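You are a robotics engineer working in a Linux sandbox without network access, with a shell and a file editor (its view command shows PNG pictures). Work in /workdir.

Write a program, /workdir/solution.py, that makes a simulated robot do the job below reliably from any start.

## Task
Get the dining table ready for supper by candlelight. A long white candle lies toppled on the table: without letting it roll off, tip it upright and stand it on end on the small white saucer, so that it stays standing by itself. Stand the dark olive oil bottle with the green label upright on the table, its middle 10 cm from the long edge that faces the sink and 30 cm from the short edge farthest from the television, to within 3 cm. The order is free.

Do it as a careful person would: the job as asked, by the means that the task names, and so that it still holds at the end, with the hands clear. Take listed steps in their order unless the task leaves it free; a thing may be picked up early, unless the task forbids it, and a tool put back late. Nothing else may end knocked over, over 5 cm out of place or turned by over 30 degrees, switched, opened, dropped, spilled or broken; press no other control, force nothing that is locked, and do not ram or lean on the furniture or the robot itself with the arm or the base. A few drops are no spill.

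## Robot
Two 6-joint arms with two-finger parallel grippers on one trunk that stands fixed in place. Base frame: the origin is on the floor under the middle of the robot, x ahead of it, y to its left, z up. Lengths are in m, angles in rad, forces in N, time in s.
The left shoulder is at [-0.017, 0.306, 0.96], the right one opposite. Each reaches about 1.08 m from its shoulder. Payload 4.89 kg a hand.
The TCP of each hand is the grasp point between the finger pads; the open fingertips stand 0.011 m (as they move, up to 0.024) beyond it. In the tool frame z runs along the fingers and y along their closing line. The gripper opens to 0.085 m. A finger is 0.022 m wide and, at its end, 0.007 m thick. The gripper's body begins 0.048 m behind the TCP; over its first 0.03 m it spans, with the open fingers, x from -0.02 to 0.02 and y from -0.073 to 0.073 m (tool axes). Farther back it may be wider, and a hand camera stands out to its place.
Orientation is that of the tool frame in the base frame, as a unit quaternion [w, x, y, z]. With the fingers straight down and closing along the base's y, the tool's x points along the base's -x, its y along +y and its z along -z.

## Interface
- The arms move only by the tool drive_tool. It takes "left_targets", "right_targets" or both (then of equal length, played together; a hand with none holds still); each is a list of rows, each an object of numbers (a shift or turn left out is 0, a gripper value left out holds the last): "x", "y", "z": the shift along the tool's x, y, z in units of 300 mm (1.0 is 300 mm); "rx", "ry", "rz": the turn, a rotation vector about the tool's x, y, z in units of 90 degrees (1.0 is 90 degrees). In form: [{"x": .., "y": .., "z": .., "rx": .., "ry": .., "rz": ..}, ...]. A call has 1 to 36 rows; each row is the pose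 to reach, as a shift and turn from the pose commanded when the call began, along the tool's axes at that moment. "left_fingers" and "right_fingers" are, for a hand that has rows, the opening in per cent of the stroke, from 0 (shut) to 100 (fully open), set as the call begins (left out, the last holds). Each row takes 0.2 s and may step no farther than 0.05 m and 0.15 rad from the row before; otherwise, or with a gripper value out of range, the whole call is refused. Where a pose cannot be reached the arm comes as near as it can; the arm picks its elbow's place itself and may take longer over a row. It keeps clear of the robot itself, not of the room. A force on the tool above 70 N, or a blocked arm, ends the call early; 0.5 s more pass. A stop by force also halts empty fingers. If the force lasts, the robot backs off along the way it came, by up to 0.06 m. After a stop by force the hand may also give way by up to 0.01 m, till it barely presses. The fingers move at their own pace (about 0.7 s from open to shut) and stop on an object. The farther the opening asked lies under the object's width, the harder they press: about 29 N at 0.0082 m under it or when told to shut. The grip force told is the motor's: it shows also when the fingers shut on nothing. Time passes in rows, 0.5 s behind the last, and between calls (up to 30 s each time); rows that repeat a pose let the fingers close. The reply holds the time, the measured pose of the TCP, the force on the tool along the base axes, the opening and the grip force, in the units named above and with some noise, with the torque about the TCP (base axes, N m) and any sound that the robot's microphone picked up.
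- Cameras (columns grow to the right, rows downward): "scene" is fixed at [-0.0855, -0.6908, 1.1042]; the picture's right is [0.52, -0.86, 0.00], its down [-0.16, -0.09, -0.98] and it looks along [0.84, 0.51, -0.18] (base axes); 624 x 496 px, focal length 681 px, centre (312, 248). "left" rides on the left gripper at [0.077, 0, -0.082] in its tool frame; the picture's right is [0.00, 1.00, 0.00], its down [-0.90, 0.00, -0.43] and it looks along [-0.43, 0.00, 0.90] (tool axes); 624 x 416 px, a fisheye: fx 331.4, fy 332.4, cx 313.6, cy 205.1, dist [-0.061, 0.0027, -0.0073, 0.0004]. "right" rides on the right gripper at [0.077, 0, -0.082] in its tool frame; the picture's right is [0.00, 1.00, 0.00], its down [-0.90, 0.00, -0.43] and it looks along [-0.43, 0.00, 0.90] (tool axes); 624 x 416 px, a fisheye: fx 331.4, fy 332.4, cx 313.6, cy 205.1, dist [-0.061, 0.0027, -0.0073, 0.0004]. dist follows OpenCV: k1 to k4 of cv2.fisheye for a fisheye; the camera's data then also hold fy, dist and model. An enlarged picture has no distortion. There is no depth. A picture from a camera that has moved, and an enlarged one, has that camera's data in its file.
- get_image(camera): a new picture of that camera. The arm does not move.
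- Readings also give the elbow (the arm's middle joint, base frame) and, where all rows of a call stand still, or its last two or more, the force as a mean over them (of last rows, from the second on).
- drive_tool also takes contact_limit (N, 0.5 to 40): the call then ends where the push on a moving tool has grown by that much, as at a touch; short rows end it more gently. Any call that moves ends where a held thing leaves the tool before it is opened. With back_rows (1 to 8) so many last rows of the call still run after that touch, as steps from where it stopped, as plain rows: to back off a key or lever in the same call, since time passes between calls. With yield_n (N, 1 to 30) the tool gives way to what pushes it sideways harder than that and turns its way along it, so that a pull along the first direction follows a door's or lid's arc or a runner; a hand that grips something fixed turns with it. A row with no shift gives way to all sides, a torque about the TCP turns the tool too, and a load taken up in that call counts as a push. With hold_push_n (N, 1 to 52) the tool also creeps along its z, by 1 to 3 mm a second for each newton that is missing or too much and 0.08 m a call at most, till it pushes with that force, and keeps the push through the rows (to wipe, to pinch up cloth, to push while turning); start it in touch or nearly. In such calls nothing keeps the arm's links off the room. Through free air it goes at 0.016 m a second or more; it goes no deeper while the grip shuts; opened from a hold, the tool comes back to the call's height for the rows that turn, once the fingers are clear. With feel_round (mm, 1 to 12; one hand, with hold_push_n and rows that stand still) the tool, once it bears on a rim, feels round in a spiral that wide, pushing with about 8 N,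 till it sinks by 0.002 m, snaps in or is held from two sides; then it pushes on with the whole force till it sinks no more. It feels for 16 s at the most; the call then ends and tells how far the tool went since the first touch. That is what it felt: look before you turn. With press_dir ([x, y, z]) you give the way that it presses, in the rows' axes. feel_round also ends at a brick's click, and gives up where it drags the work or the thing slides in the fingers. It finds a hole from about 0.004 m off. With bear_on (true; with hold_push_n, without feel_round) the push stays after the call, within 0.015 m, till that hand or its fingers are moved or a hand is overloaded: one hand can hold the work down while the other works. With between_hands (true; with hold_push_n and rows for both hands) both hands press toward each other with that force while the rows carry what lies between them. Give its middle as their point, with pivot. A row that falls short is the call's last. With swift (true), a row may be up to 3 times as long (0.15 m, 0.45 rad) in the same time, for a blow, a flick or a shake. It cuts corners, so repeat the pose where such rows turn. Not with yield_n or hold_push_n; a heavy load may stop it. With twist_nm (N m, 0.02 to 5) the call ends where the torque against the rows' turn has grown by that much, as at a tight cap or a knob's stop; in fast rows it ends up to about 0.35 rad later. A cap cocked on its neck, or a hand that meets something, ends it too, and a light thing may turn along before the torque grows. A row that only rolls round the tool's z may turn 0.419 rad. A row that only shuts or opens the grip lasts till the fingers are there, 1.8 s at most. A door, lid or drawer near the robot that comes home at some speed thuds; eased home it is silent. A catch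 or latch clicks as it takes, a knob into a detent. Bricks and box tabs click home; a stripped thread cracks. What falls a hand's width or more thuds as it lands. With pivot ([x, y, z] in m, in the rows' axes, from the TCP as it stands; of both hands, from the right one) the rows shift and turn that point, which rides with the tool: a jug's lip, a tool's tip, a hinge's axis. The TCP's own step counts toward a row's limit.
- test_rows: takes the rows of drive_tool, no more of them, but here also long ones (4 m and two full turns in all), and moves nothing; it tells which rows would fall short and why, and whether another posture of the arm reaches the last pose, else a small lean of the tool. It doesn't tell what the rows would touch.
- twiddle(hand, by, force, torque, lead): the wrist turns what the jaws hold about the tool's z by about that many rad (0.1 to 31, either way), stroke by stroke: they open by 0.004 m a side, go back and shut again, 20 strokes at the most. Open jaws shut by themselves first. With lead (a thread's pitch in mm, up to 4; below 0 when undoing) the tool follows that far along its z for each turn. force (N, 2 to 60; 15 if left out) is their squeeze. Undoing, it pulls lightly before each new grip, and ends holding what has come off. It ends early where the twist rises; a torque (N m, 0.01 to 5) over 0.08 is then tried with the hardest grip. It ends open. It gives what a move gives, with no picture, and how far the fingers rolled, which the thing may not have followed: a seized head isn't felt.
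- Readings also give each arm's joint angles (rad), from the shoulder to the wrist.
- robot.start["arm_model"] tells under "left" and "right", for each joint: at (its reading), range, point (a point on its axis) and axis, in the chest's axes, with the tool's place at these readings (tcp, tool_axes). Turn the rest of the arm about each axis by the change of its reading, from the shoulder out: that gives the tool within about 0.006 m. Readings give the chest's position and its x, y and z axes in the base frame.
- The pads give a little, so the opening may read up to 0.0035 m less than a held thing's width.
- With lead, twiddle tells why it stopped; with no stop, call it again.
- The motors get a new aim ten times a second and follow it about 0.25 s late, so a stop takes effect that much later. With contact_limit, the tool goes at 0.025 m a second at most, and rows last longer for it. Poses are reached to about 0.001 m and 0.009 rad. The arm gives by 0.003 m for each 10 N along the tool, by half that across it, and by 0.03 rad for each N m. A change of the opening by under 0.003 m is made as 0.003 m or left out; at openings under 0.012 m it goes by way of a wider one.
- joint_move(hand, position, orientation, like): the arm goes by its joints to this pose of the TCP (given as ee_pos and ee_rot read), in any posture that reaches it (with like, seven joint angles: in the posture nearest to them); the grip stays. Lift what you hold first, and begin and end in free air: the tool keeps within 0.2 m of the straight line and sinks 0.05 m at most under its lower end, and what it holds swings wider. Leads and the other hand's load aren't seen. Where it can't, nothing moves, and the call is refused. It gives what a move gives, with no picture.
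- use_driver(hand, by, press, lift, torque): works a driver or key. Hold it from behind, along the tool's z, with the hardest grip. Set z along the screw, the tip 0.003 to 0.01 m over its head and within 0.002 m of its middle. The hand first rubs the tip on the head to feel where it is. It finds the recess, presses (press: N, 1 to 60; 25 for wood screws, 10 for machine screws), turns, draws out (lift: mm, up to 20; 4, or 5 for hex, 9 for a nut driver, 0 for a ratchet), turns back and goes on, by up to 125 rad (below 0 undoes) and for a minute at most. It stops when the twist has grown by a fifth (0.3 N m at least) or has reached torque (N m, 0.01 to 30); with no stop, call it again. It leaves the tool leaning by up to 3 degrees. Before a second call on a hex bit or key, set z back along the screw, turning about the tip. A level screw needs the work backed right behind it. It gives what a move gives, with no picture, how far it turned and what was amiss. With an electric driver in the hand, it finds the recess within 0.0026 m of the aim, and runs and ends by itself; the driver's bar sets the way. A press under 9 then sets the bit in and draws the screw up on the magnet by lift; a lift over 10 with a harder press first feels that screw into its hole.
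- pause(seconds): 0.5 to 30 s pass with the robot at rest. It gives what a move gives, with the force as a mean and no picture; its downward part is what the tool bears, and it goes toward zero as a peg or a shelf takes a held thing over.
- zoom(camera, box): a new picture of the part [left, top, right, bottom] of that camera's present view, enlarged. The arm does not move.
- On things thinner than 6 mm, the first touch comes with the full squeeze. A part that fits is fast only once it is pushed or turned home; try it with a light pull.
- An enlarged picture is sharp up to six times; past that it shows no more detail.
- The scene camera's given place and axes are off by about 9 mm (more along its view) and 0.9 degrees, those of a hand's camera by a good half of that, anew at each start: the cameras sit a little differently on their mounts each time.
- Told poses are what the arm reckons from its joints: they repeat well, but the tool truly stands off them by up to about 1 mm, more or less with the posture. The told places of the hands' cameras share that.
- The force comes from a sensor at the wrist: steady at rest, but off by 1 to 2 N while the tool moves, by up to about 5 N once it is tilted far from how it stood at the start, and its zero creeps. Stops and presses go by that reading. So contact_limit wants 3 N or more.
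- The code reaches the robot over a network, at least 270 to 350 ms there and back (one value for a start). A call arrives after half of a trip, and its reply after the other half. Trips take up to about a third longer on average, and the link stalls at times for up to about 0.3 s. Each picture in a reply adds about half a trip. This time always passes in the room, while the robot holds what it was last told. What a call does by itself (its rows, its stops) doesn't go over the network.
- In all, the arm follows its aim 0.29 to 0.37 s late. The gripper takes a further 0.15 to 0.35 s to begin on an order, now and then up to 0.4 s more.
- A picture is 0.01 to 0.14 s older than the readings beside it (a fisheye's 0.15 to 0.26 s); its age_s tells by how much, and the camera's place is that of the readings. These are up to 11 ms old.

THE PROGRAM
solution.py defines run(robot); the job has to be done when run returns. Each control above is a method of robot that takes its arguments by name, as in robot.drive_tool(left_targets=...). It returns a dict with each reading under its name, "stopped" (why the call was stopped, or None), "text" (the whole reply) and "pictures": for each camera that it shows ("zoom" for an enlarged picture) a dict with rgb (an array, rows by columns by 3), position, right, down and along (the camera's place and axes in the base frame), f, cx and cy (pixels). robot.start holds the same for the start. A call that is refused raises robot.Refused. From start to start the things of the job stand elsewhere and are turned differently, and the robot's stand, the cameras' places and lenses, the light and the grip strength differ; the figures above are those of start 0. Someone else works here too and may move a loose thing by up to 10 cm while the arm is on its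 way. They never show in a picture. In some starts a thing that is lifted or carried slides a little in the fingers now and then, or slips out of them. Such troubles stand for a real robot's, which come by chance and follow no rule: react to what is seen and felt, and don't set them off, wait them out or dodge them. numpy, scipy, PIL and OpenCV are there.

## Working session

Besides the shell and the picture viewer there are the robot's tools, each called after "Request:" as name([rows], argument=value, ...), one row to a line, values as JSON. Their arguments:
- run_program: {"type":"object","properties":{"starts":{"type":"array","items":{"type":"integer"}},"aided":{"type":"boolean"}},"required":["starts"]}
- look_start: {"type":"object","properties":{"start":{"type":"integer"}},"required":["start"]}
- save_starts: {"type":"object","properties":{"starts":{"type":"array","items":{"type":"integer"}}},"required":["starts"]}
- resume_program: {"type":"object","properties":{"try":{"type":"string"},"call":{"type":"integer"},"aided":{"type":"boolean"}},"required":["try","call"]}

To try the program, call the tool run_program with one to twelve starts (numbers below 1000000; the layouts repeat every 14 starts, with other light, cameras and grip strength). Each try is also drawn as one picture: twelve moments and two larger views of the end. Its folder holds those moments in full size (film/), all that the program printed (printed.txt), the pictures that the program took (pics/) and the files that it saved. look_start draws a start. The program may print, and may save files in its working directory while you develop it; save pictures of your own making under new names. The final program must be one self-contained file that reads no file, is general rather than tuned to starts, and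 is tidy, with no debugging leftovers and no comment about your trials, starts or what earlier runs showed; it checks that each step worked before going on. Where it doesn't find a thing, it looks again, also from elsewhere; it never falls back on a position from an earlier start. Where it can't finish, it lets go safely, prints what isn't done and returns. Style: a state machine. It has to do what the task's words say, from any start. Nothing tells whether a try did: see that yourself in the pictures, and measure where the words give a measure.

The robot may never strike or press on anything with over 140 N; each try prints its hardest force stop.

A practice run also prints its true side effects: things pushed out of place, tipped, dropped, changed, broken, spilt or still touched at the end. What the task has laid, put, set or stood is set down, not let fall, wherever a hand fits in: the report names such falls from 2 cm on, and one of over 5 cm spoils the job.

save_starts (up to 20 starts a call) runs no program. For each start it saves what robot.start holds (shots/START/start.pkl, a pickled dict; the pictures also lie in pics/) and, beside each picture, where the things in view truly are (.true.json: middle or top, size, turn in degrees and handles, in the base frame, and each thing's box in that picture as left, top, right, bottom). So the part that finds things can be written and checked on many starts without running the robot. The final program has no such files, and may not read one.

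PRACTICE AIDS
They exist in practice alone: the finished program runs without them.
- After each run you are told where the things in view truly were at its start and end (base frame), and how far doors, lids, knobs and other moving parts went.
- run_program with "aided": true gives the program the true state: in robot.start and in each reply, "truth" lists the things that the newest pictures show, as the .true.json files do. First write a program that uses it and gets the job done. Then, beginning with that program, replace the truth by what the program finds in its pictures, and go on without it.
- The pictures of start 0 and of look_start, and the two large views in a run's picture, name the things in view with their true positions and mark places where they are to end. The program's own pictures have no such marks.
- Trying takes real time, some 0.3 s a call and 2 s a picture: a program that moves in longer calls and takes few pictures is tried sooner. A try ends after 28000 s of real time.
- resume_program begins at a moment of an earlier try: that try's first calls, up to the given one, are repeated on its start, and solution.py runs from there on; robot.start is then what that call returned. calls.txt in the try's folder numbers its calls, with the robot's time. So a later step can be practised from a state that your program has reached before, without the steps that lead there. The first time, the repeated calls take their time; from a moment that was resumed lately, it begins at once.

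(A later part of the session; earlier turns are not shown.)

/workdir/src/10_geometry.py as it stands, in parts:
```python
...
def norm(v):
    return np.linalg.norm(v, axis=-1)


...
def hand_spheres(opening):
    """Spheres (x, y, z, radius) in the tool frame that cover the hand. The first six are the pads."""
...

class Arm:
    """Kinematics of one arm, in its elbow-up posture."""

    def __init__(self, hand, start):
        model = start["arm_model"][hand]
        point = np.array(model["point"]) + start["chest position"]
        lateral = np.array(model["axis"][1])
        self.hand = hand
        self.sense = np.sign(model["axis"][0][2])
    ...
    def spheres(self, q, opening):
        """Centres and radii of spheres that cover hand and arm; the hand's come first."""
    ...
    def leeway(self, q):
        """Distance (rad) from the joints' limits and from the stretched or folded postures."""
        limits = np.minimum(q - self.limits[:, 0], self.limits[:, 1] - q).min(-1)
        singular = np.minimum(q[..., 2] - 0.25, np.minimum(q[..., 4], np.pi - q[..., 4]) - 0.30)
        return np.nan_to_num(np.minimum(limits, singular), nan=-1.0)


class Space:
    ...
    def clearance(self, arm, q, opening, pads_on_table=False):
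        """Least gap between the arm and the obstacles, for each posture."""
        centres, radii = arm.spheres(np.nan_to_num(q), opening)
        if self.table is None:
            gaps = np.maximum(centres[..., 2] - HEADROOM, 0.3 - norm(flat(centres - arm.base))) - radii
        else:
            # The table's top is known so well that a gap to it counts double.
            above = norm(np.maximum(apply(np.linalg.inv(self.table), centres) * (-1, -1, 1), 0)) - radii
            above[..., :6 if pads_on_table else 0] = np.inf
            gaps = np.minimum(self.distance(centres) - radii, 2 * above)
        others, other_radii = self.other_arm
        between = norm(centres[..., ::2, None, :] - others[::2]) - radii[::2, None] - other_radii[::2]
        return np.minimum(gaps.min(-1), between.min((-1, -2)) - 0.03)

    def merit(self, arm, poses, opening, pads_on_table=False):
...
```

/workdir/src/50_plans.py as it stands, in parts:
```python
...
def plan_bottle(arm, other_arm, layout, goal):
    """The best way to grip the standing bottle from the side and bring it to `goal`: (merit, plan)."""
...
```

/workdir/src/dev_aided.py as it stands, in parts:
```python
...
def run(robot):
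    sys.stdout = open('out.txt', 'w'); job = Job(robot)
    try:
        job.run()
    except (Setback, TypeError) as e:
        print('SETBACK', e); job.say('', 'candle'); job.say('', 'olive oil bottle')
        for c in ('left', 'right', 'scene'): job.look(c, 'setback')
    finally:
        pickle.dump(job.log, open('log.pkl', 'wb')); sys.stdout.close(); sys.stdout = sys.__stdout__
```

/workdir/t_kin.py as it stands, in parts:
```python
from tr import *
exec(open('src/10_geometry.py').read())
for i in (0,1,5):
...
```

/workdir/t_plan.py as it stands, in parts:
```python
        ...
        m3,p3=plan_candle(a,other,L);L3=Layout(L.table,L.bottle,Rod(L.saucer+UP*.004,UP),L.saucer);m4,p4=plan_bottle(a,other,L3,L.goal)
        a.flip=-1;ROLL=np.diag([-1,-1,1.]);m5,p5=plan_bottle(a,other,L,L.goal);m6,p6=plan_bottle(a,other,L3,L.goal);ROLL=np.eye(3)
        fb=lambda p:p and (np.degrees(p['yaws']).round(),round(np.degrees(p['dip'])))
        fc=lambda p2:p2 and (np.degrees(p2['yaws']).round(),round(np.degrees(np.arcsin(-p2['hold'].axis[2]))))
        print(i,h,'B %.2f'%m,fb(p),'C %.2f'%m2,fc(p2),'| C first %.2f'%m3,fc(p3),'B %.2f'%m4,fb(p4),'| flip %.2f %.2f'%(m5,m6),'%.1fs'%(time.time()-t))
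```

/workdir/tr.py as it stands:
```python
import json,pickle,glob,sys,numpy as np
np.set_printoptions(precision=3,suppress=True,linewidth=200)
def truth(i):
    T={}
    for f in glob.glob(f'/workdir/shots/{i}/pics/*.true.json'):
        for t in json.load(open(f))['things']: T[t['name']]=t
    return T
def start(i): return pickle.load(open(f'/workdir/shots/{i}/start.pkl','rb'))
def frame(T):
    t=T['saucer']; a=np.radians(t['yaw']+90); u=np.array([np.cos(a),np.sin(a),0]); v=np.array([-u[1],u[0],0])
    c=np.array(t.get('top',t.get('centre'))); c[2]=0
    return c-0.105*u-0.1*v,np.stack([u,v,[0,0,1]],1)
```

```bash
cd /workdir; cat > t_self.py <<'E'
from tr import *
import re
exec(open('src/10_geometry.py').read())
D=pickle.load(open('runs/006_start3/self.pkl','rb'));s=start(3)
from collections import Counter
print(Counter(re.sub(r'[\d.]+','',t.split('(')[-1].split(';')[0])[:70] for _,_,t in D))
n=len(hand_spheres(0.))
G=dict(hand=slice(0,n),hub=slice(n,n+8),cuff=slice(n+11,n+14),fore=slice(n+14,n+26),upper=slice(n+32,None))
def gaps(a,Q):
    c,r=a.spheres(Q,.085)
    def g(x,y): return (norm(c[:,x,None]-c[:,None,y])-r[x,None]-r[y]).min((1,2))
    low=c[:,:n+20]-[0,0,0]
    beam=(norm(low-np.clip(low,(-.1,-.55,0),(.17,.55,.8)))-r[:n+20]).min(1)
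    cam=slice(n-3,n)
    return np.stack([g(cam,slice(n+11,n+26)),g(slice(0,n-3),slice(n+15,n+26)),g(slice(0,n+14),G['upper']),beam],1)
rows=[];ok=[]
for h,Q,t in D:
    a=Arm(h,s);g=gaps(a,Q);m=re.search(r'row (\d+): the arm would meet',t)
    m0=re.search(r'short: rows? (\d+)',t)
    if m0: k=int(m0.group(1))-1
    else: k=len(Q)
    if m: rows.append((*g[k],*Q[k,2:]))
    if k>1: ok.append(g[:k-0].min(0))
rows=np.array(rows);ok=np.array(ok);print(len(rows),len(ok));print('passed minima',np.sort(ok,0)[:4])
print(rows[np.argsort(-rows[:,:4].min(1))][:25])
for j in range(4): m=rows[:,:4].argmin(1)==j; print(j,m.sum(),np.percentile(rows[m,j],[0,50,90,100]) if m.any() else '')
a=Arm('left',s);print(gaps(a,np.array([[0.246, 0.213, 1.737, 2.489, 2.545, 0.942],[0.241, 0.504, 1.23, 2.023, 2.555, 1.222]])),gaps(Arm('right',s),np.array([[-0.611, 1.005, 2.583, 4.637, 0.543, -0.456]])))
E
python3 t_self.py
```

```text
Counter({'every row is in reach': 271, "row : the arm would meet the robot's body": 169})
169 440
passed minima [[-0.037 -0.022 -0.001 -0.029]
 [-0.036 -0.018  0.022 -0.027]
 [-0.032 -0.014  0.022 -0.021]
 [-0.031 -0.002  0.026 -0.021]]
[[ 0.059  0.058  0.272  0.457  1.783  2.443  2.575  0.651]
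 [ 0.059  0.058  0.313  0.537  0.988  2.246  2.587 -1.834]
 [ 0.059  0.058  0.304  0.521  1.134  1.925  2.579  0.651]
 [ 0.069  0.058  0.269  0.384  1.808  2.476  2.566 -2.009]
 [ 0.065  0.058  0.156  0.082  2.375  2.203  2.567  0.773]
 [ 0.064  0.057  0.307  0.44   1.208  2.594  2.557  0.741]
 [ 0.065  0.056  0.177  0.307  2.299  2.409  2.573 -2.127]
 [ 0.062  0.056  0.279  0.456  1.689  2.473  2.583  0.732]
 [ 0.068  0.055  0.311  0.599  0.963  1.897  2.564 -1.984]
 [ 0.062  0.055  0.15   0.167  2.399  2.655  2.575 -2.216]
 [ 0.058  0.054  0.305  0.63   1.115  1.971  2.581 -2.284]
 [ 0.056  0.054  0.227  0.308  2.077  2.01   2.582  1.122]
 [ 0.062  0.054  0.186  0.105  2.266  2.079  2.587  0.978]
 [ 0.064  0.054  0.221  0.299  2.109  2.084  2.592  0.912]
 [ 0.052  0.053  0.32   0.598  0.981  2.67   2.594 -2.396]
 [ 0.052  0.058  0.088  0.053  2.594  2.701  2.571  1.241]
 [ 0.051  0.061  0.16   0.184  2.362  2.567  2.593 -1.725]
 [ 0.057  0.05   0.306  0.485  1.297  2.788  2.616  0.668]
 [ 0.05   0.057  0.311  0.639  0.972  1.807  2.578 -2.483]
 [ 0.065  0.049  0.222  0.161  2.115  1.595  2.594  0.892]
 [ 0.055  0.049  0.148  0.127  2.415  3.017  2.608  1.117]
 [ 0.049  0.048  0.147  0.1    2.429  3.271  2.601  1.266]
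 [ 0.047  0.058  0.24   0.238  2.007  2.194  2.59   1.324]
 [ 0.119  0.096  0.047  0.06   2.421  1.226  1.781  0.619]
 [ 0.047  0.06   0.23   0.237  2.065  2.407  2.614 -1.672]]
0 35 [-0.037  0.032  0.049  0.052]
1 46 [-0.     0.039  0.058  0.058]
2 7 [0.016 0.021 0.033 0.047]
3 81 [-0.035 -0.012  0.021  0.046]
[[0.066 0.058 0.276 0.462]
 [0.053 0.058 0.3   0.533]] [[0.163 0.102 0.058 0.007]]
```

```bash
cd /workdir; cat >> t_self.py <<'E'
print('----');r=rows[rows[:,6]<2.53];print(len(r));print(r[np.argsort(-r[:,:4].min(1))][:14])
r=rows[(rows[:,2:4].min(1)>.07)];print(np.sort(r[:,6])[:8])
E
python3 t_self.py | sed -n '/----/,$p'
```

```text
----
79
[[ 0.119  0.096  0.047  0.06   2.421  1.226  1.781  0.619]
 [ 0.065  0.078  0.086  0.045  2.37   1.221  2.193  0.106]
 [ 0.111  0.093  0.059  0.039  2.415  1.293  1.879  0.592]
 [ 0.033  0.072  0.102  0.025  2.498  1.473  2.408  2.631]
 [ 0.14   0.132  0.024  0.026  2.786  2.205  1.092 -1.188]
 [ 0.072  0.049  0.079  0.023  2.387  1.089  2.392  1.017]
 [ 0.094  0.089  0.051  0.022  2.302  1.054  1.864 -1.596]
 [ 0.161  0.132  0.021  0.076  2.598  1.395  0.964 -2.619]
 [ 0.116  0.116  0.024  0.021  2.494  1.367  1.384 -1.106]
 [ 0.139  0.119  0.021  0.028  2.438  1.245  1.264  1.472]
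 [ 0.141  0.108  0.019  0.089  2.31   1.095  1.453 -2.366]
 [ 0.072  0.053  0.058  0.019  2.695  3.43   2.461  0.897]
 [ 0.07   0.057  0.019  0.105  2.798  3.311  2.445  0.678]
 [ 0.151  0.122  0.025  0.016  2.495  1.433  1.259 -2.434]]
[2.512 2.519 2.557 2.564 2.566 2.567 2.573 2.575]
```

```bash
cd /workdir/src; python3 - <<'E'
s=open('10_geometry.py').read()
s=s.replace('''        """Distance (rad) from the joints' limits and from the stretched or folded postures."""
        limits = np.minimum(q - self.limits[:, 0], self.limits[:, 1] - q).min(-1)
        singular = np.minimum(q[..., 2] - 0.25, np.minimum(q[..., 4], np.pi - q[..., 4]) - 0.30)
        return np.nan_to_num(np.minimum(limits, singular), nan=-1.0)
''','''        """Distance (rad) from the joints' limits and from the stretched or folded postures."""
        limits = np.minimum(q - self.limits[:, 0], self.limits[:, 1] - q).min(-1)
        awkward = np.minimum(q[..., 2] - 0.25, np.minimum(q[..., 4] - 0.30, 3 * (2.48 - q[..., 4])))
        return np.nan_to_num(np.minimum(limits, awkward), nan=-1.0)
''')
s=s.replace('''        others, other_radii = self.other_arm
        between = norm(centres[..., ::2, None, :] - others[::2]) - radii[::2, None] - other_radii[::2]
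        return np.minimum(gaps.min(-1), between.min((-1, -2)) - 0.03)
''','''

        def apart(these, those, their_radii):
            return (norm(centres[..., these, None, :] - those) - radii[these, None] - their_radii).min((-1, -2))

        others, other_radii = self.other_arm
        outer = centres[..., WRIST.start:FOREARM.start + 4, :]
        own = np.minimum.reduce([
            apart(HAND, centres[..., None, FOREARM, :], radii[FOREARM]) + 0.008,
            apart(WRIST, centres[..., None, UPPER_ARM, :], radii[UPPER_ARM]),
            (norm(outer - np.clip(outer, *PEDESTAL)) - 0.044).min(-1)])
        return np.minimum.reduce([gaps.min(-1), apart(slice(0, None, 2), others[::2], other_radii[::2]) - 0.03,
                                  3 * (own - 0.045)])
'''[1:])
s=s.replace('''class Arm:''','''HAND, WRIST, FOREARM, UPPER_ARM = slice(6, 19), slice(19, 33), slice(34, 45), slice(51, None, 2)
PEDESTAL = ((-0.10, -0.55, 0.0), (0.17, 0.55, 0.80))


class Arm:''')
open('10_geometry.py','w').write(s)
s=open('dev_aided.py').read()
s=s.replace("print('SETBACK', e);","print('SETBACK', e, job.body.readings['text'][-400:]);")
open('dev_aided.py','w').write(s)
E
cd ..; python3 - <<'E'
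s=open('t_plan.py').read()
s=s.replace("        a.flip=-1;ROLL=np.diag([-1,-1,1.]);m5,p5=plan_bottle(a,other,L,L.goal);m6,p6=plan_bottle(a,other,L3,L.goal);ROLL=np.eye(3)\n","").replace("'| flip %.2f %.2f'%(m5,m6),","")
open('t_plan.py','w').write(s)
E
python3 t_plan.py | sed 's/array//g'; cat src/10_geometry.py src/20_motion.py src/50_plans.py src/dev_aided.py > solution.py
```

```text
0 right B 1.00 (([15., 15.]), 28) C -1.00 None | C first 1.00 (([ 45., -25.]), 33) B 0.84 (([55., 25.]), 28) 0.7s
1 left B 0.91 (([29., 29.]), 28) C 0.41 (([90., 24.]), 25) | C first -1.00 None B 0.71 (([ 19., -31.]), 28) 0.6s
2 right B 1.00 (([18., 18.]), 28) C -1.00 None | C first 0.90 (([45., 87.]), 25) B 0.78 (([58., 28.]), 28) 0.4s
3 left B 1.00 (([24., 24.]), 28) C 0.57 (([ 90., -17.]), 25) | C first 0.45 (([90., -2.]), 15) B 1.00 (([ 24., -36.]), 28) 0.5s
4 left B 0.69 (([47., 27.]), 28) C 0.40 (([90., 24.]), 25) | C first -1.00 None B 0.67 (([ 47., -23.]), 28) 1.1s
5 left B 1.00 (([3., 3.]), 28) C 0.57 (([ 90., -12.]), 25) | C first -1.00 None B 1.00 (([ -7., -37.]), 28) 0.4s
6 right B 1.00 (([16., 16.]), 28) C -1.00 None | C first 0.77 (([45., 90.]), 25) B 0.84 (([56., 36.]), 28) 0.4s
7 right B 1.00 (([14., 14.]), 28) C -1.00 None | C first 0.60 (([45., 87.]), 25) B 0.77 (([54., 34.]), 28) 0.4s
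8 left B 1.00 (([25., 25.]), 28) C 0.57 (([ 90., -17.]), 25) | C first 0.62 (([90., -2.]), 15) B 1.00 (([ 25., -35.]), 28) 0.5s
9 right B 1.00 (([10., 10.]), 28) C -1.00 None | C first 0.36 (([45., 87.]), 15) B 0.93 (([40., 30.]), 28) 0.4s
10 left B 0.92 (([27., 27.]), 28) C 0.40 (([90., 24.]), 25) | C first -1.00 None B 0.66 (([  7., -23.]), 28) 0.6s
11 left B 1.00 (([38., 28.]), 28) C 0.57 (([ 90., -17.]), 25) | C first 0.08 (([90., 13.]), 25) B 1.00 (([ 38., -32.]), 28) 0.8s
12 left B 0.56 (([46., 26.]), 28) C 0.40 (([90., 24.]), 25) | C first 0.34 (([90., 24.]), 25) B 0.56 (([ 46., -24.]), 28) 0.6s
13 left B 1.00 (([-1., -1.]), 28) C 0.57 (([ 90., -15.]), 25) | C first -1.00 None B 1.00 (([-21., -31.]), 28) 0.9s
```

```bash
cd /workdir && ls && wc -l src/* && cat src/10_geometry.py
```

```text
arch.py
ov.py
pics
runs
shots
slips.py
solution.py
src
start0
t_kin.py
t_plan.py
t_self.py
t_why.py
tr.py
tri.py
vox.py
  279 src/10_geometry.py
  130 src/20_motion.py
  172 src/50_plans.py
  145 src/dev_aided.py
  726 total
import itertools
from dataclasses import dataclass

import cv2
import numpy as np
from scipy.ndimage import map_coordinates
from scipy.optimize import least_squares
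from scipy.spatial.transform import Rotation

UP = np.array([0.0, 0.0, 1.0])
HANDS = ("left", "right")

# The things of the job (m).
CANDLE_LENGTH, CANDLE_RADIUS = 0.150, 0.009
SAUCER_RADIUS, SAUCER_RIM, SAUCER_FLOOR = 0.060, 0.022, 0.004
BOTTLE_RADIUS, BOTTLE_HEIGHT = 0.031, 0.292
BOTTLE_GOAL = (0.30, 0.10)

# Furniture and clutter to keep out of, as boxes (low corner, high corner) in the table's frame:
# x along the long edge on the sink's side, y along the short edge, z up from the top.
KEEP_OUT = np.array([
    [(0.42, 0.00, -0.1), (0.60, 0.92, 0.03)],      # flat things on the table
    [(0.58, 0.00, -0.1), (1.40, 0.92, 0.34)],      # tall things on the table
    [(-0.90, 1.00, -0.8), (1.40, 1.60, 1.50)],     # fridge and cupboards
    [(0.00, -1.40, -0.8), (2.00, -0.68, 0.20)],    # sink unit
])
# The arched backs of the two nearest chairs: the top of the arch, and the way that the chair faces.
CHAIRS = (((-0.400, 0.355, 0.245), (1, 0, 0)), ((0.573, -0.138, 0.245), (0, 1, 0)))
HEADROOM = 1.07    # above this height nothing stands on or round the table


class Setback(Exception):
    """A step did not go as planned."""


# ------------------------------------------------------------------ geometry

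def norm(v):
    return np.linalg.norm(v, axis=-1)


def unit(v):
    v = np.asarray(v, float)
    return v / np.maximum(norm(v), 1e-12)[..., None]


def flat(v):
    return np.asarray(v, float) * (1, 1, 0)


def heading(angle):
    return np.stack([np.cos(angle), np.sin(angle), np.zeros_like(angle)], -1)


def bearing(v):
    return np.arctan2(v[..., 1], v[..., 0])


def wrap(angle):
    return (angle + np.pi) % (2 * np.pi) - np.pi


def pose(position, axes):
    out = np.eye(4)
    out[:3, :3], out[:3, 3] = axes, position
    return out


def shifted(start, by):
    return pose(start[:3, 3] + by, start[:3, :3])


def apply(frame, points):
    return np.asarray(points, float) @ frame[:3, :3].T + frame[:3, 3]


def turn(rotvec):
    return Rotation.from_rotvec(rotvec).as_matrix()


def turn_between(a, b):
    """Rotation vector, in the axes of pose a, that leads to pose b."""
    return Rotation.from_matrix(np.swapaxes(a[..., :3, :3], -1, -2) @ b[..., :3, :3]).as_rotvec()


def tool_axes(yaw, dip):
    """Fingers point along `yaw`, `dip` below level, and close level; the camera trails below."""
    z = heading(yaw) * np.cos(dip) - UP * np.sin(dip)
    y = np.cross(UP, heading(yaw))
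    return np.column_stack([np.cross(y, z), y, z])


def blend(a, b, share):
    return pose(a[:3, 3] + share * (b[:3, 3] - a[:3, 3]), a[:3, :3] @ turn(share * turn_between(a, b)))


def polyline(*corners, step=0.015, swing=0.08):
    """Closely spaced poses on straight lines through the given poses."""
    out = [corners[0]]
    for a, b in zip(corners, corners[1:]):
        count = int(np.ceil(max(norm(b[:3, 3] - a[:3, 3]) / step, norm(turn_between(a, b)) / swing, 1)))
        out += [blend(a, b, (k + 1) / count) for k in range(count)]
    return np.array(out)


def capsule_distance(points, capsules):
    """Distance of points from the nearest of the capsules, each given as (end, end, radius)."""
    a, b, radius = (np.array(part) for part in zip(*capsules))
    span, offset = b - a, points[..., None, :] - a
    along = np.clip(np.sum(offset * span, -1) / np.maximum(np.sum(span * span, -1), 1e-12), 0, 1)
    return (norm(offset - along[..., None] * span) - radius).min(-1)


@dataclass
class Rod:
    """The axis of a long round thing: the middle of its foot and the way to its top."""
    foot: np.ndarray
    axis: np.ndarray

    def at(self, height):
        return self.foot + np.multiply.outer(height, self.axis)

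    def moved(self, frame):
        return Rod(apply(frame, self.foot), frame[:3, :3] @ self.axis)

    @property
    def lean(self):
        return np.arccos(np.clip(self.axis[2], -1, 1))


# ------------------------------------------------------------------ the robot's shape

def fingertip_reach(opening):
    """How far the fingertips stand beyond the TCP; they swing outward as the hand closes."""
    return 0.024 - 0.013 * ((opening / 2 - 0.005) / 0.0375) ** 2


def hand_spheres(opening):
    """Spheres (x, y, z, radius) in the tool frame that cover the hand. The first six are the pads."""
    tip, half = fingertip_reach(opening), opening / 2
    pads = [(0, side * (half + 0.006), tip - back, 0.012) for side in (-1, 1) for back in (0.010, 0.022, 0.034)]
    links = [(0, side * y, z, 0.021) for side in (-1, 1)
             for y, z in ((half + 0.014, tip - 0.050), (0.036 + half / 2, tip - 0.075), (0.048, -0.090))]
    body = [(0, 0, -0.072, 0.028), (0, 0, -0.105, 0.043), (0, 0, -0.140, 0.043), (0, 0, -0.175, 0.043),
            (0.081, 0, -0.091, 0.021), (0.052, 0, -0.106, 0.014), (-0.044, 0, -0.090, 0.029)]
    return np.array(pads + links + body)


HAND, WRIST, FOREARM, UPPER_ARM = slice(6, 19), slice(19, 33), slice(34, 45), slice(51, None, 2)
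PEDESTAL = ((-0.10, -0.55, 0.0), (0.17, 0.55, 0.80))


class Arm:
    """Kinematics of one arm, in its elbow-up posture."""

    def __init__(self, hand, start):
        model = start["arm_model"][hand]
        point = np.array(model["point"]) + start["chest position"]
        lateral = np.array(model["axis"][1])
        self.hand = hand
        self.sense = np.sign(model["axis"][0][2])
        self.limits = np.delete(np.array(model["range"]), 2, axis=0)
        self.base = np.array([point[0, 0], point[0, 1], point[1, 2]])
        self.upper_offset, self.fore_offset, self.wrist_offset = (point[[1, 4, 5]] - self.base) @ lateral
        in_plane = point - np.outer((point - self.base) @ lateral, lateral)
        self.upper, self.fore = norm(in_plane[3] - in_plane[1]), norm(in_plane[4] - in_plane[3])
        self.link = abs((point[6] - point[5]) @ model["axis"][5])
        self.tool = abs((np.array(model["tcp"]) + start["chest position"] - point[5]) @ model["axis"][6])

    def joints(self, poses):
        """Joint angles for tool poses; NaN where a pose is out of reach."""
        x, z = poses[..., :3, 0], poses[..., :3, 2]
        wrist = poses[..., :3, 3] - self.tool * z - self.base
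        with np.errstate(invalid="ignore"):
            swing = bearing(wrist) - np.arcsin(self.wrist_offset / norm(wrist[..., :2]))
            out, side = heading(swing), heading(swing + np.pi / 2)
            link = unit(np.cross(z, side))
            reach = wrist - self.link * link
            r, h = np.sum(reach * out, -1), reach[..., 2]
            elbow = np.arccos((r * r + h * h - self.upper ** 2 - self.fore ** 2) / (2 * self.upper * self.fore))
        lift = np.arctan2(r, h) - np.arctan2(self.fore * np.sin(elbow), self.upper + self.fore * np.cos(elbow))
        pitch = lift + elbow + np.arctan2(link[..., 2], np.sum(link * out, -1))
        middle = self.limits[3].mean()
        bend = np.arccos(np.clip(self.sense * np.sum(z * side, -1), -1, 1))
        roll = self.sense * np.arctan2(np.sum(np.cross(x, link) * z, -1), -np.sum(link * x, -1))
        return np.stack([self.sense * swing, lift, elbow, middle + wrap(pitch - middle), bend, roll], -1)

    def skeleton(self, q):
        """Elbow and wrist in the arm's plane, the plane's normal, the wrist's link and the tool's pose."""
        out, side = heading(self.sense * q[..., 0]), heading(self.sense * q[..., 0] + np.pi / 2)
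        lift, elbow, pitch, bend, roll = (q[..., k, None] for k in range(1, 6))
        knee = self.base + self.upper * (np.sin(lift) * out + np.cos(lift) * UP)
        wrist = knee + self.fore * (np.sin(lift + elbow) * out + np.cos(lift + elbow) * UP)
        link = np.cos(lift + elbow - pitch) * out - np.sin(lift + elbow - pitch) * UP
        z = np.sin(bend) * np.cross(side, link) + self.sense * np.cos(bend) * side
        x = -np.cos(roll) * link - self.sense * np.sin(roll) * np.cross(z, link)
        poses = np.zeros(q.shape[:-1] + (4, 4))
        poses[..., :3, :] = np.stack(
            [x, np.cross(z, x), z, wrist + self.wrist_offset * side + self.link * link + self.tool * z], -1)
        poses[..., 3, 3] = 1
        return knee, wrist, side, link, poses

    def poses(self, q):
        return self.skeleton(q)[-1]

    def spheres(self, q, opening):
        """Centres and radii of spheres that cover hand and arm; the hand's come first."""
        knee, wrist, side, link, poses = self.skeleton(q)
        hand = hand_spheres(opening)
        cuff = wrist + self.wrist_offset * side
        hub = cuff + self.link * link
        z = poses[..., :3, 2]
        tubes = [(hub + 0.03 * z, hub - 0.02 * z, 0.043, 3),
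                 (hub, cuff - 0.02 * link, 0.043, 5),
                 (cuff, wrist - 0.015 * self.sense * side, 0.043, 6),
                 (wrist + self.fore_offset * side, knee + self.fore_offset * side, 0.044, 12),
                 (knee, knee + self.upper_offset * side, 0.062, 4),
                 (knee + self.upper_offset * side, self.base + self.upper_offset * side, 0.053, 16)]
        centres = [hand[:, :3] @ np.swapaxes(poses[..., :3, :3], -1, -2) + poses[..., None, :3, 3]]
        centres += [np.moveaxis(np.linspace(a, b, count), 0, -2) for a, b, _, count in tubes]
        radii = [hand[:, 3]] + [np.full(count, radius) for _, _, radius, count in tubes]
        return np.concatenate(centres, -2), np.concatenate(radii)

    def leeway(self, q):
        """Distance (rad) from the joints' limits and from the stretched or folded postures."""
        limits = np.minimum(q - self.limits[:, 0], self.limits[:, 1] - q).min(-1)
        awkward = np.minimum(q[..., 2] - 0.25, np.minimum(q[..., 4] - 0.30, 3 * (2.48 - q[..., 4])))
        return np.nan_to_num(np.minimum(limits, awkward), nan=-1.0)


class Space:
    """What an arm has to keep clear of: the furniture, the other arm and some round things."""

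    def __init__(self, table, other_arm, things=()):
        self.table, self.other_arm, self.capsules = table, other_arm, list(things)
        for top, facing in CHAIRS if table is not None else ():
            angles = np.linspace(0, np.pi, 9)
            across = np.concatenate([[0.165], 0.165 * np.cos(angles), [-0.165]])
            drop = np.concatenate([[0.5], 0.2 - 0.2 * np.sin(angles), [0.5]])
            arch = apply(table, top + np.outer(across, np.cross(UP, facing)) + np.outer(drop, 0.12 * np.array(facing) - UP))
            self.capsules += [(a, b, 0.014) for a, b in zip(arch, arch[1:])]

    def distance(self, points):
        """Distance of points from the nearest obstacle other than the table."""
        local = apply(np.linalg.inv(self.table), points)
        gaps = [norm(local - np.clip(local, low, high)) for low, high in KEEP_OUT]
        return np.min(gaps + [capsule_distance(points, self.capsules)], axis=0)

    def clearance(self, arm, q, opening, pads_on_table=False):
        """Least gap between the arm and the obstacles, for each posture."""
        centres, radii = arm.spheres(np.nan_to_num(q), opening)
        if self.table is None:
            gaps = np.maximum(centres[..., 2] - HEADROOM, 0.3 - norm(flat(centres - arm.base))) - radii
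        else:
            # The table's top is known so well that a gap to it counts double.
            above = norm(np.maximum(apply(np.linalg.inv(self.table), centres) * (-1, -1, 1), 0)) - radii
            above[..., :6 if pads_on_table else 0] = np.inf
            gaps = np.minimum(self.distance(centres) - radii, 2 * above)

        def apart(these, those, their_radii):
            return (norm(centres[..., these, None, :] - those) - radii[these, None] - their_radii).min((-1, -2))

        others, other_radii = self.other_arm
        outer = centres[..., WRIST.start:FOREARM.start + 4, :]
        own = np.minimum.reduce([
            apart(HAND, centres[..., None, FOREARM, :], radii[FOREARM]) + 0.008,
            apart(WRIST, centres[..., None, UPPER_ARM, :], radii[UPPER_ARM]),
            (norm(outer - np.clip(outer, *PEDESTAL)) - 0.044).min(-1)])
        return np.minimum.reduce([gaps.min(-1), apart(slice(0, None, 2), others[::2], other_radii[::2]) - 0.03,
                                  3 * (own - 0.045)])

    def merit(self, arm, poses, opening, pads_on_table=False):
        """How comfortably the arm follows a path: 1 at best, below 0 where it can't."""
        q = arm.joints(poses)
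        leeway = arm.leeway(q).min()
        if leeway < 0.03 or (len(q) > 1 and np.abs(np.diff(q, axis=0)).max() > 0.8):
            return -1.0
        gap = self.clearance(arm, q, opening, pads_on_table).min()
        return min((gap - 0.004) / 0.05, leeway / 0.3, 1.0)
```

```bash
cd /workdir && cat src/20_motion.py src/50_plans.py
```

```text
# ------------------------------------------------------------------ moving

STROKE = 0.085
FREE, CAREFUL, LADEN = (0.040, 0.12), (0.015, 0.06), (0.016, 0.07)    # m and rad in one row


def eased(poses, pace):
    """Split a path into calls whose rows start and end softly."""
    moves = norm(np.diff(poses[:, :3, 3], axis=0)) / pace[0]
    turns = norm(turn_between(poses[:-1], poses[1:])) / pace[1]
    rows = np.concatenate([[0], np.cumsum(np.maximum(moves, turns) + 1e-9)])
    calls = int(np.ceil(rows[-1] / min(30, 2.8 / pace[1])))
    for call in range(calls):
        count = int(np.ceil(rows[-1] / calls)) + 4
        speed = np.minimum(np.minimum(np.arange(count), np.arange(count)[::-1]) + 1, 3)
        marks = (call + np.cumsum(speed) / speed.sum()) * rows[-1] / calls
        places = np.interp(marks, rows, np.arange(len(rows)))
        index = np.minimum(places.astype(int), len(poses) - 2)
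        yield [blend(poses[k], poses[k + 1], place - k) for k, place in zip(index, places)]


class Body:
    """The robot's two hands: their last readings and the poses they were last sent to."""

    def __init__(self, robot):
        self.robot, self.readings = robot, dict(robot.start)
        self.arms = {hand: Arm(hand, robot.start) for hand in HANDS}
        self.aim = {hand: self.measured(hand) for hand in HANDS}

    def measured(self, hand):
        w, x, y, z = self.readings[f"{hand}_ee_rot"]
        return pose(self.readings[f"{hand}_ee_pos"], Rotation.from_quat([x, y, z, w]).as_matrix())

    def opening(self, hand):
        return self.readings[f"{hand}_width"]

    def force(self, hand):
        return np.array(self.readings[f"{hand}_contact_force"])

    def joints(self, hand):
        return self.arms[hand].joints(self.measured(hand))

    def spheres(self, hand):
        return self.arms[hand].spheres(self.joints(hand), self.opening(hand))

    def pause(self, seconds):
        self.readings.update(self.robot.pause(seconds=seconds))

    def send(self, hand, poses, opening=None, **options):
        """One call that leads through the poses. Returns why it was stopped, or None."""
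        rows = []
        for target in poses:
            shift = apply(np.linalg.inv(self.aim[hand]), target[:3, 3]) / 0.3
            spin = turn_between(self.aim[hand], target) / (np.pi / 2)
            rows.append(dict(zip(("x", "y", "z", "rx", "ry", "rz"), map(float, (*shift, *spin)))))
        if opening is not None:
            options[f"{hand}_fingers"] = float(np.clip(100 * opening / STROKE, 0, 100))
        reply = self.robot.drive_tool(**{f"{hand}_targets": rows}, **options)
        self.readings.update(reply)
        reached = self.measured(hand)
        short = norm(reached[:3, 3] - poses[-1][:3, 3]) > 0.008 or norm(turn_between(reached, poses[-1])) > 0.06
        self.aim[hand] = reached if reply["stopped"] or short else poses[-1]
        return reply["stopped"] or ("the arm fell short" if short else None)

    def follow(self, hand, poses, pace, **options):
        """Go along a path that begins where the hand is."""
        for rows in eased(polyline(self.aim[hand], *poses), pace):
            stopped = self.send(hand, rows, **options)
            if stopped:
                raise Setback(f"the {hand} hand was stopped: {stopped}")

    def grip(self, hand, opening):
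        """Set the fingers and wait until they are there."""
        self.send(hand, [self.aim[hand]] * 4, opening)
        for _ in range(4):
            before = self.opening(hand)
            self.pause(0.5)
            if abs(self.opening(hand) - before) < 0.0008:
                break
        return self.opening(hand)

    def touch_down(self, hand, depth, step, force):
        """Sink by `step` a row until something is felt. Returns whether it was, within `depth`."""
        left = int(np.ceil(depth / step))
        while left > 0:
            rows = [shifted(self.aim[hand], -UP * step * (k + 1)) for k in range(min(left, 36))]
            if self.send(hand, rows, contact_limit=force):
                return True
            left -= len(rows)
        return False


def route(arm, space, start, goal, opening):
    """Poses that lead through free air from one pose to another, or None."""
    ends = arm.joints(np.array([start, goal]))
    if np.isnan(ends).any() or arm.leeway(ends[1]) < 0.03:
        return None
    end_gaps = space.clearance(arm, ends, opening)
    least_leeway = min(arm.leeway(ends).min(), 0.05) - 0.01

    def line(a, b):
        return np.linspace(a, b, int(np.abs(b - a).max() / 0.04) + 2)

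    def rise(at, height):
        return arm.joints(polyline(at, shifted(at, UP * height)))

    def rate(path):
        if arm.leeway(path).min() < least_leeway:
            return -np.inf
        way = np.concatenate([[0], np.cumsum(norm(np.diff(arm.poses(path)[:, :3, 3], axis=0)))])
        allowed = np.minimum(end_gaps[0] + 0.3 * way, end_gaps[1] + 0.3 * (way[-1] - way))
        gaps = space.clearance(arm, path, opening)
        if (gaps < np.minimum(allowed - 0.01, 0.015)).any():
            return -np.inf
        return -np.maximum(np.minimum(allowed, 0.10) - gaps, 0).max() - 0.03 * way[-1]

    options = []
    for up, down in itertools.product((0.0, 0.08, 0.16, 0.26), repeat=2):
        first, last = rise(start, up), rise(goal, down)[::-1]
        if not np.isnan(first).any() and not np.isnan(last).any():
            options.append(np.concatenate([first, line(first[-1], last[0]), last]))
    rates = [rate(path) for path in options]
    if not np.isfinite(rates).any():
        draws = np.random.default_rng(0).normal(size=(150, 6)) * (0.3, 0.4, 0.4, 0.5, 0.3, 0.5)
        vias = ends.mean(0) + draws - (0, 0.25, 0.1, 0, 0, 0)
        options = [np.concatenate([line(ends[0], via), line(via, ends[1])]) for via in vias]
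        rates = [rate(path) for path in options]
    return arm.poses(options[int(np.argmax(rates))]) if np.isfinite(rates).any() else None


# ------------------------------------------------------------------ planning the two moves

BOTTLE_GRIP, BOTTLE_LIFT, BOTTLE_STANDOFF, BOTTLE_RETREAT = 0.175, 0.02, 0.20, 0.10
CANDLE_GRIP, CANDLE_OPENING, CANDLE_STANDOFF, CANDLE_RETREAT = 0.095, 0.046, 0.11, 0.09
CANDLE_HOVER = SAUCER_RIM + 0.012    # height of the candle's foot on its way over the saucer


@dataclass
class Layout:
    """Where the table (its frame) and the things of the job are."""
    table: np.ndarray = None
    bottle: Rod = None
    candle: Rod = None
    saucer: np.ndarray = None

    @property
    def top(self):
        return self.table[2, 3]

    @property
    def goal(self):
        return apply(self.table, (*BOTTLE_GOAL, 0))

    def inset(self, points):
        """How far points lie inside the clear part of the table."""
        local = apply(np.linalg.inv(self.table), points)
        return np.minimum(np.minimum(local[..., 0], local[..., 1]), np.minimum(0.50 - local[..., 0], 0.9 - local[..., 1]))

    def things(self, *but):
        """The things as capsules (end, end, radius), without those named."""
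        out = []
        if self.bottle is not None and "bottle" not in but:
            out.append((self.bottle.at(0.02), self.bottle.at(0.21), BOTTLE_RADIUS + 0.002))
            out.append((self.bottle.at(0.21), self.bottle.at(BOTTLE_HEIGHT - 0.012), 0.025))
        if self.candle is not None and "candle" not in but:
            margin = 0.012 if self.candle.lean < 0.5 else 0.0
            out.append((self.candle.foot, self.candle.at(CANDLE_LENGTH), CANDLE_RADIUS + margin))
        if self.saucer is not None and "saucer" not in but:
            ring = self.saucer + UP * 0.011 + (SAUCER_RADIUS - 0.008) * heading(np.linspace(0, 2 * np.pi, 9))
            out += [(a, b, 0.012) for a, b in zip(ring, ring[1:])]
        return out


def bottle_pose(foot, yaw, dip, back=0.0):
    """The grip on the bottle's body; `back` draws the hand off and a little up."""
    axes = tool_axes(yaw, dip)
    return pose(foot + UP * (BOTTLE_GRIP + 0.4 * back) - heading(yaw) * back - 0.003 * axes[:, 2], axes)


def bottle_track(layout, space, start, goal):
    """Corners of a way for the bottle's foot that goes round the other things."""
    shares = np.linspace(0, 1, 12)[:, None]
    middle = (start + goal) / 2
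    vias = [middle + (dx, dy, 0) for dx, dy in itertools.product(np.arange(-0.18, 0.19, 0.03), repeat=2)]

    def rate(via):
        points = np.concatenate([start + shares * (via - start), via + shares * (goal - via)])
        gaps = np.minimum(space.distance(points + UP * 0.01), layout.inset(points)) - BOTTLE_RADIUS
        return np.minimum(gaps, 0.045).mean() + np.minimum(gaps, 0.045).min() - 0.05 * (norm(via - start) + norm(goal - via))

    return [start, max(vias, key=rate), goal]


def bottle_carry(track, yaws, dip):
    way = np.cumsum([0] + [norm(b - a) for a, b in zip(track, track[1:])])
    return polyline(*[bottle_pose(foot + UP * BOTTLE_LIFT, yaw, dip)
                      for foot, yaw in zip(track, np.interp(way, (0, max(way[-1], 1e-6)), yaws))])


def plan_bottle(arm, other_arm, layout, goal):
    """The best way to grip the standing bottle from the side and bring it to `goal`: (merit, plan)."""
    space = Space(layout.table, other_arm, layout.things("bottle"))
    foot = layout.bottle.foot
    if space.distance(goal + UP * 0.01) < BOTTLE_RADIUS + 0.012:
        return -1.0, None
    track = bottle_track(layout, space, foot, goal)
    yaws = bearing(foot - arm.base) + np.radians(np.arange(-80, 81, 10))
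    pairs = []
    for dip in np.radians((28, 18)):
        def merits(at, back):
            return [space.merit(arm, polyline(bottle_pose(at, yaw, dip, back), bottle_pose(at, yaw, dip), step=0.04), STROKE)
                    for yaw in yaws]
        for (a, take), (b, leave) in itertools.product(zip(yaws, merits(foot, BOTTLE_STANDOFF)),
                                                       zip(yaws, merits(goal, BOTTLE_RETREAT))):
            if min(take, leave) > 0:
                cost = 0.10 * abs(a - b) + 0.05 * abs(a - yaws.mean()) + 0.3 * (np.radians(28) - dip)
                pairs.append((min(take, leave), cost, a, b, dip))
    best = (-1.0, -np.inf, None)
    for merit, cost, a, b, dip in sorted(pairs, key=lambda pair: pair[1] - pair[0])[:60]:
        if merit - cost > best[1]:
            carry = bottle_carry(track, (a, b), dip)[::2]
            body = carry[:, None, :3, 3] + UP * np.linspace(0.02 - BOTTLE_GRIP, 0.1, 6)[:, None]
            room = (space.distance(body).min() - BOTTLE_RADIUS) / 0.02
            merit = min(merit, space.merit(arm, carry, 2 * BOTTLE_RADIUS), room)
            if merit > 0 and merit - cost > best[1]:
                best = (merit, merit - cost, dict(yaws=(a, b), dip=dip, goal=goal))
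    return best[0], best[2]


def candle_hold(dip):
    """The candle in the tool frame when the fingertips, leaning by `dip`, just clear its far side."""
    axis = np.array([-np.cos(dip), 0, -np.sin(dip)])
    beyond = np.array([-np.sin(dip), 0, np.cos(dip)])
    lowest = fingertip_reach(2 * CANDLE_RADIUS) * np.cos(dip) + 0.011 * np.sin(dip)
    return Rod(beyond * (lowest + 0.001 - CANDLE_RADIUS) - axis * CANDLE_GRIP, axis)


def candle_pose(hold, foot, yaw, rise):
    """Tool pose that has the held candle's foot at `foot`, its top toward `yaw` and `rise` above level."""
    axes = tool_axes(yaw, np.arctan2(-hold.axis[2], -hold.axis[0]) + np.pi / 2 - rise)
    return pose(foot - axes @ hold.foot, axes)


def candle_grasp(candle, hold):
    return candle_pose(hold, candle.foot, bearing(candle.axis), np.pi / 2 - candle.lean)


def candle_tipping(candle, hold, stage, yaws, top):
    """Lift the lying candle, and tip it upright while its foot goes low over the table to `stage`."""
    rise = np.pi / 2 - candle.lean
    low = max(candle.foot[2] + 0.02, top + CANDLE_HOVER)
    out = [candle_pose(hold, candle.foot, yaws[0], rise)]
    for share in np.linspace(0, 1, 16):
        foot = flat(candle.foot + min(1.6 * share, 1) * (stage - candle.foot))
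        foot[2] = low + share * (top + CANDLE_HOVER - low)
        tipped = np.clip(1.25 * share - 0.25, 0, 1)
        out.append(candle_pose(hold, foot, yaws[0] + share * (yaws[1] - yaws[0]), rise + tipped * (np.pi / 2 - rise)))
    return np.array(out)


def plan_candle(arm, other_arm, layout):
    """The best way to pick up the lying candle, tip it and stand it on the saucer: (merit, plan)."""
    tall = Space(layout.table, other_arm, layout.things("candle", "saucer"))
    candle, saucer = layout.candle, layout.saucer
    start_yaw = bearing(candle.axis)
    stages = saucer + 0.14 * heading(np.radians(np.arange(0, 360, 20)))
    stages = sorted(stages, key=lambda stage: -min(layout.inset(stage), 0.18, tall.distance(stage + UP * 0.05)))[:4]
    options = []
    for preference, dip in enumerate(np.radians((25, 33, 15, 5))):
        hold = candle_hold(dip)
        grasp = candle_grasp(candle, hold)
        descent = polyline(shifted(grasp, UP * CANDLE_STANDOFF), grasp, step=0.03)
        take = tall.merit(arm, descent, CANDLE_OPENING, pads_on_table=True)
        for offset in np.radians(np.arange(-90, 91, 15)) if take > 0 else ():
            yaw = bearing(saucer - arm.base) + offset
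            stand = candle_pose(hold, saucer + UP * SAUCER_FLOOR, yaw, np.pi / 2)
            away = polyline(stand, shifted(stand, -heading(yaw) * CANDLE_RETREAT), step=0.03)
            leave = tall.merit(arm, away, CANDLE_OPENING)
            for swing in wrap(yaw - start_yaw) + np.array([0, -2 * np.pi, 2 * np.pi]) if leave > 0 else ():
                for rank, stage in enumerate(stages if abs(swing) < 4.5 else ()):
                    cost = 0.15 * preference + 0.08 * abs(swing) + 0.1 * abs(offset) + 0.03 * rank
                    options.append((min(take, leave), cost, hold, stage, (start_yaw, start_yaw + swing), stand))
    best = (-1.0, -np.inf, None)
    for merit, cost, hold, stage, yaws, stand in sorted(options, key=lambda option: option[1] - option[0])[:150]:
        if merit - cost > best[1]:
            tipping = candle_tipping(candle, hold, stage, yaws, layout.top)[2:]
            path = np.concatenate([tipping, polyline(tipping[-1], shifted(stand, UP * 0.03), step=0.04)])
            body = np.array([hold.moved(frame).at(np.linspace(0, CANDLE_LENGTH, 5)) for frame in path])
            room = (tall.distance(body).min() - CANDLE_RADIUS) / 0.03
            merit = min(merit, tall.merit(arm, path, 2 * CANDLE_RADIUS, pads_on_table=True), room)
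            if merit > 0 and merit - cost > best[1]:
                best = (merit, merit - cost, dict(hold=hold, stage=stage, yaws=yaws))
    return best[0], best[2]


def camera_pose(target, yaw, slant, height):
    """Tool pose whose camera, `height` above `target`, sees it `slant` off the vertical and clear of the fingers."""
    axes = tool_axes(yaw, np.pi / 2 - slant + np.radians(17))
    eye = target + UP * height - heading(yaw) * height * np.tan(slant)
    return pose(eye - axes @ (0.077, 0, -0.082), axes)
```

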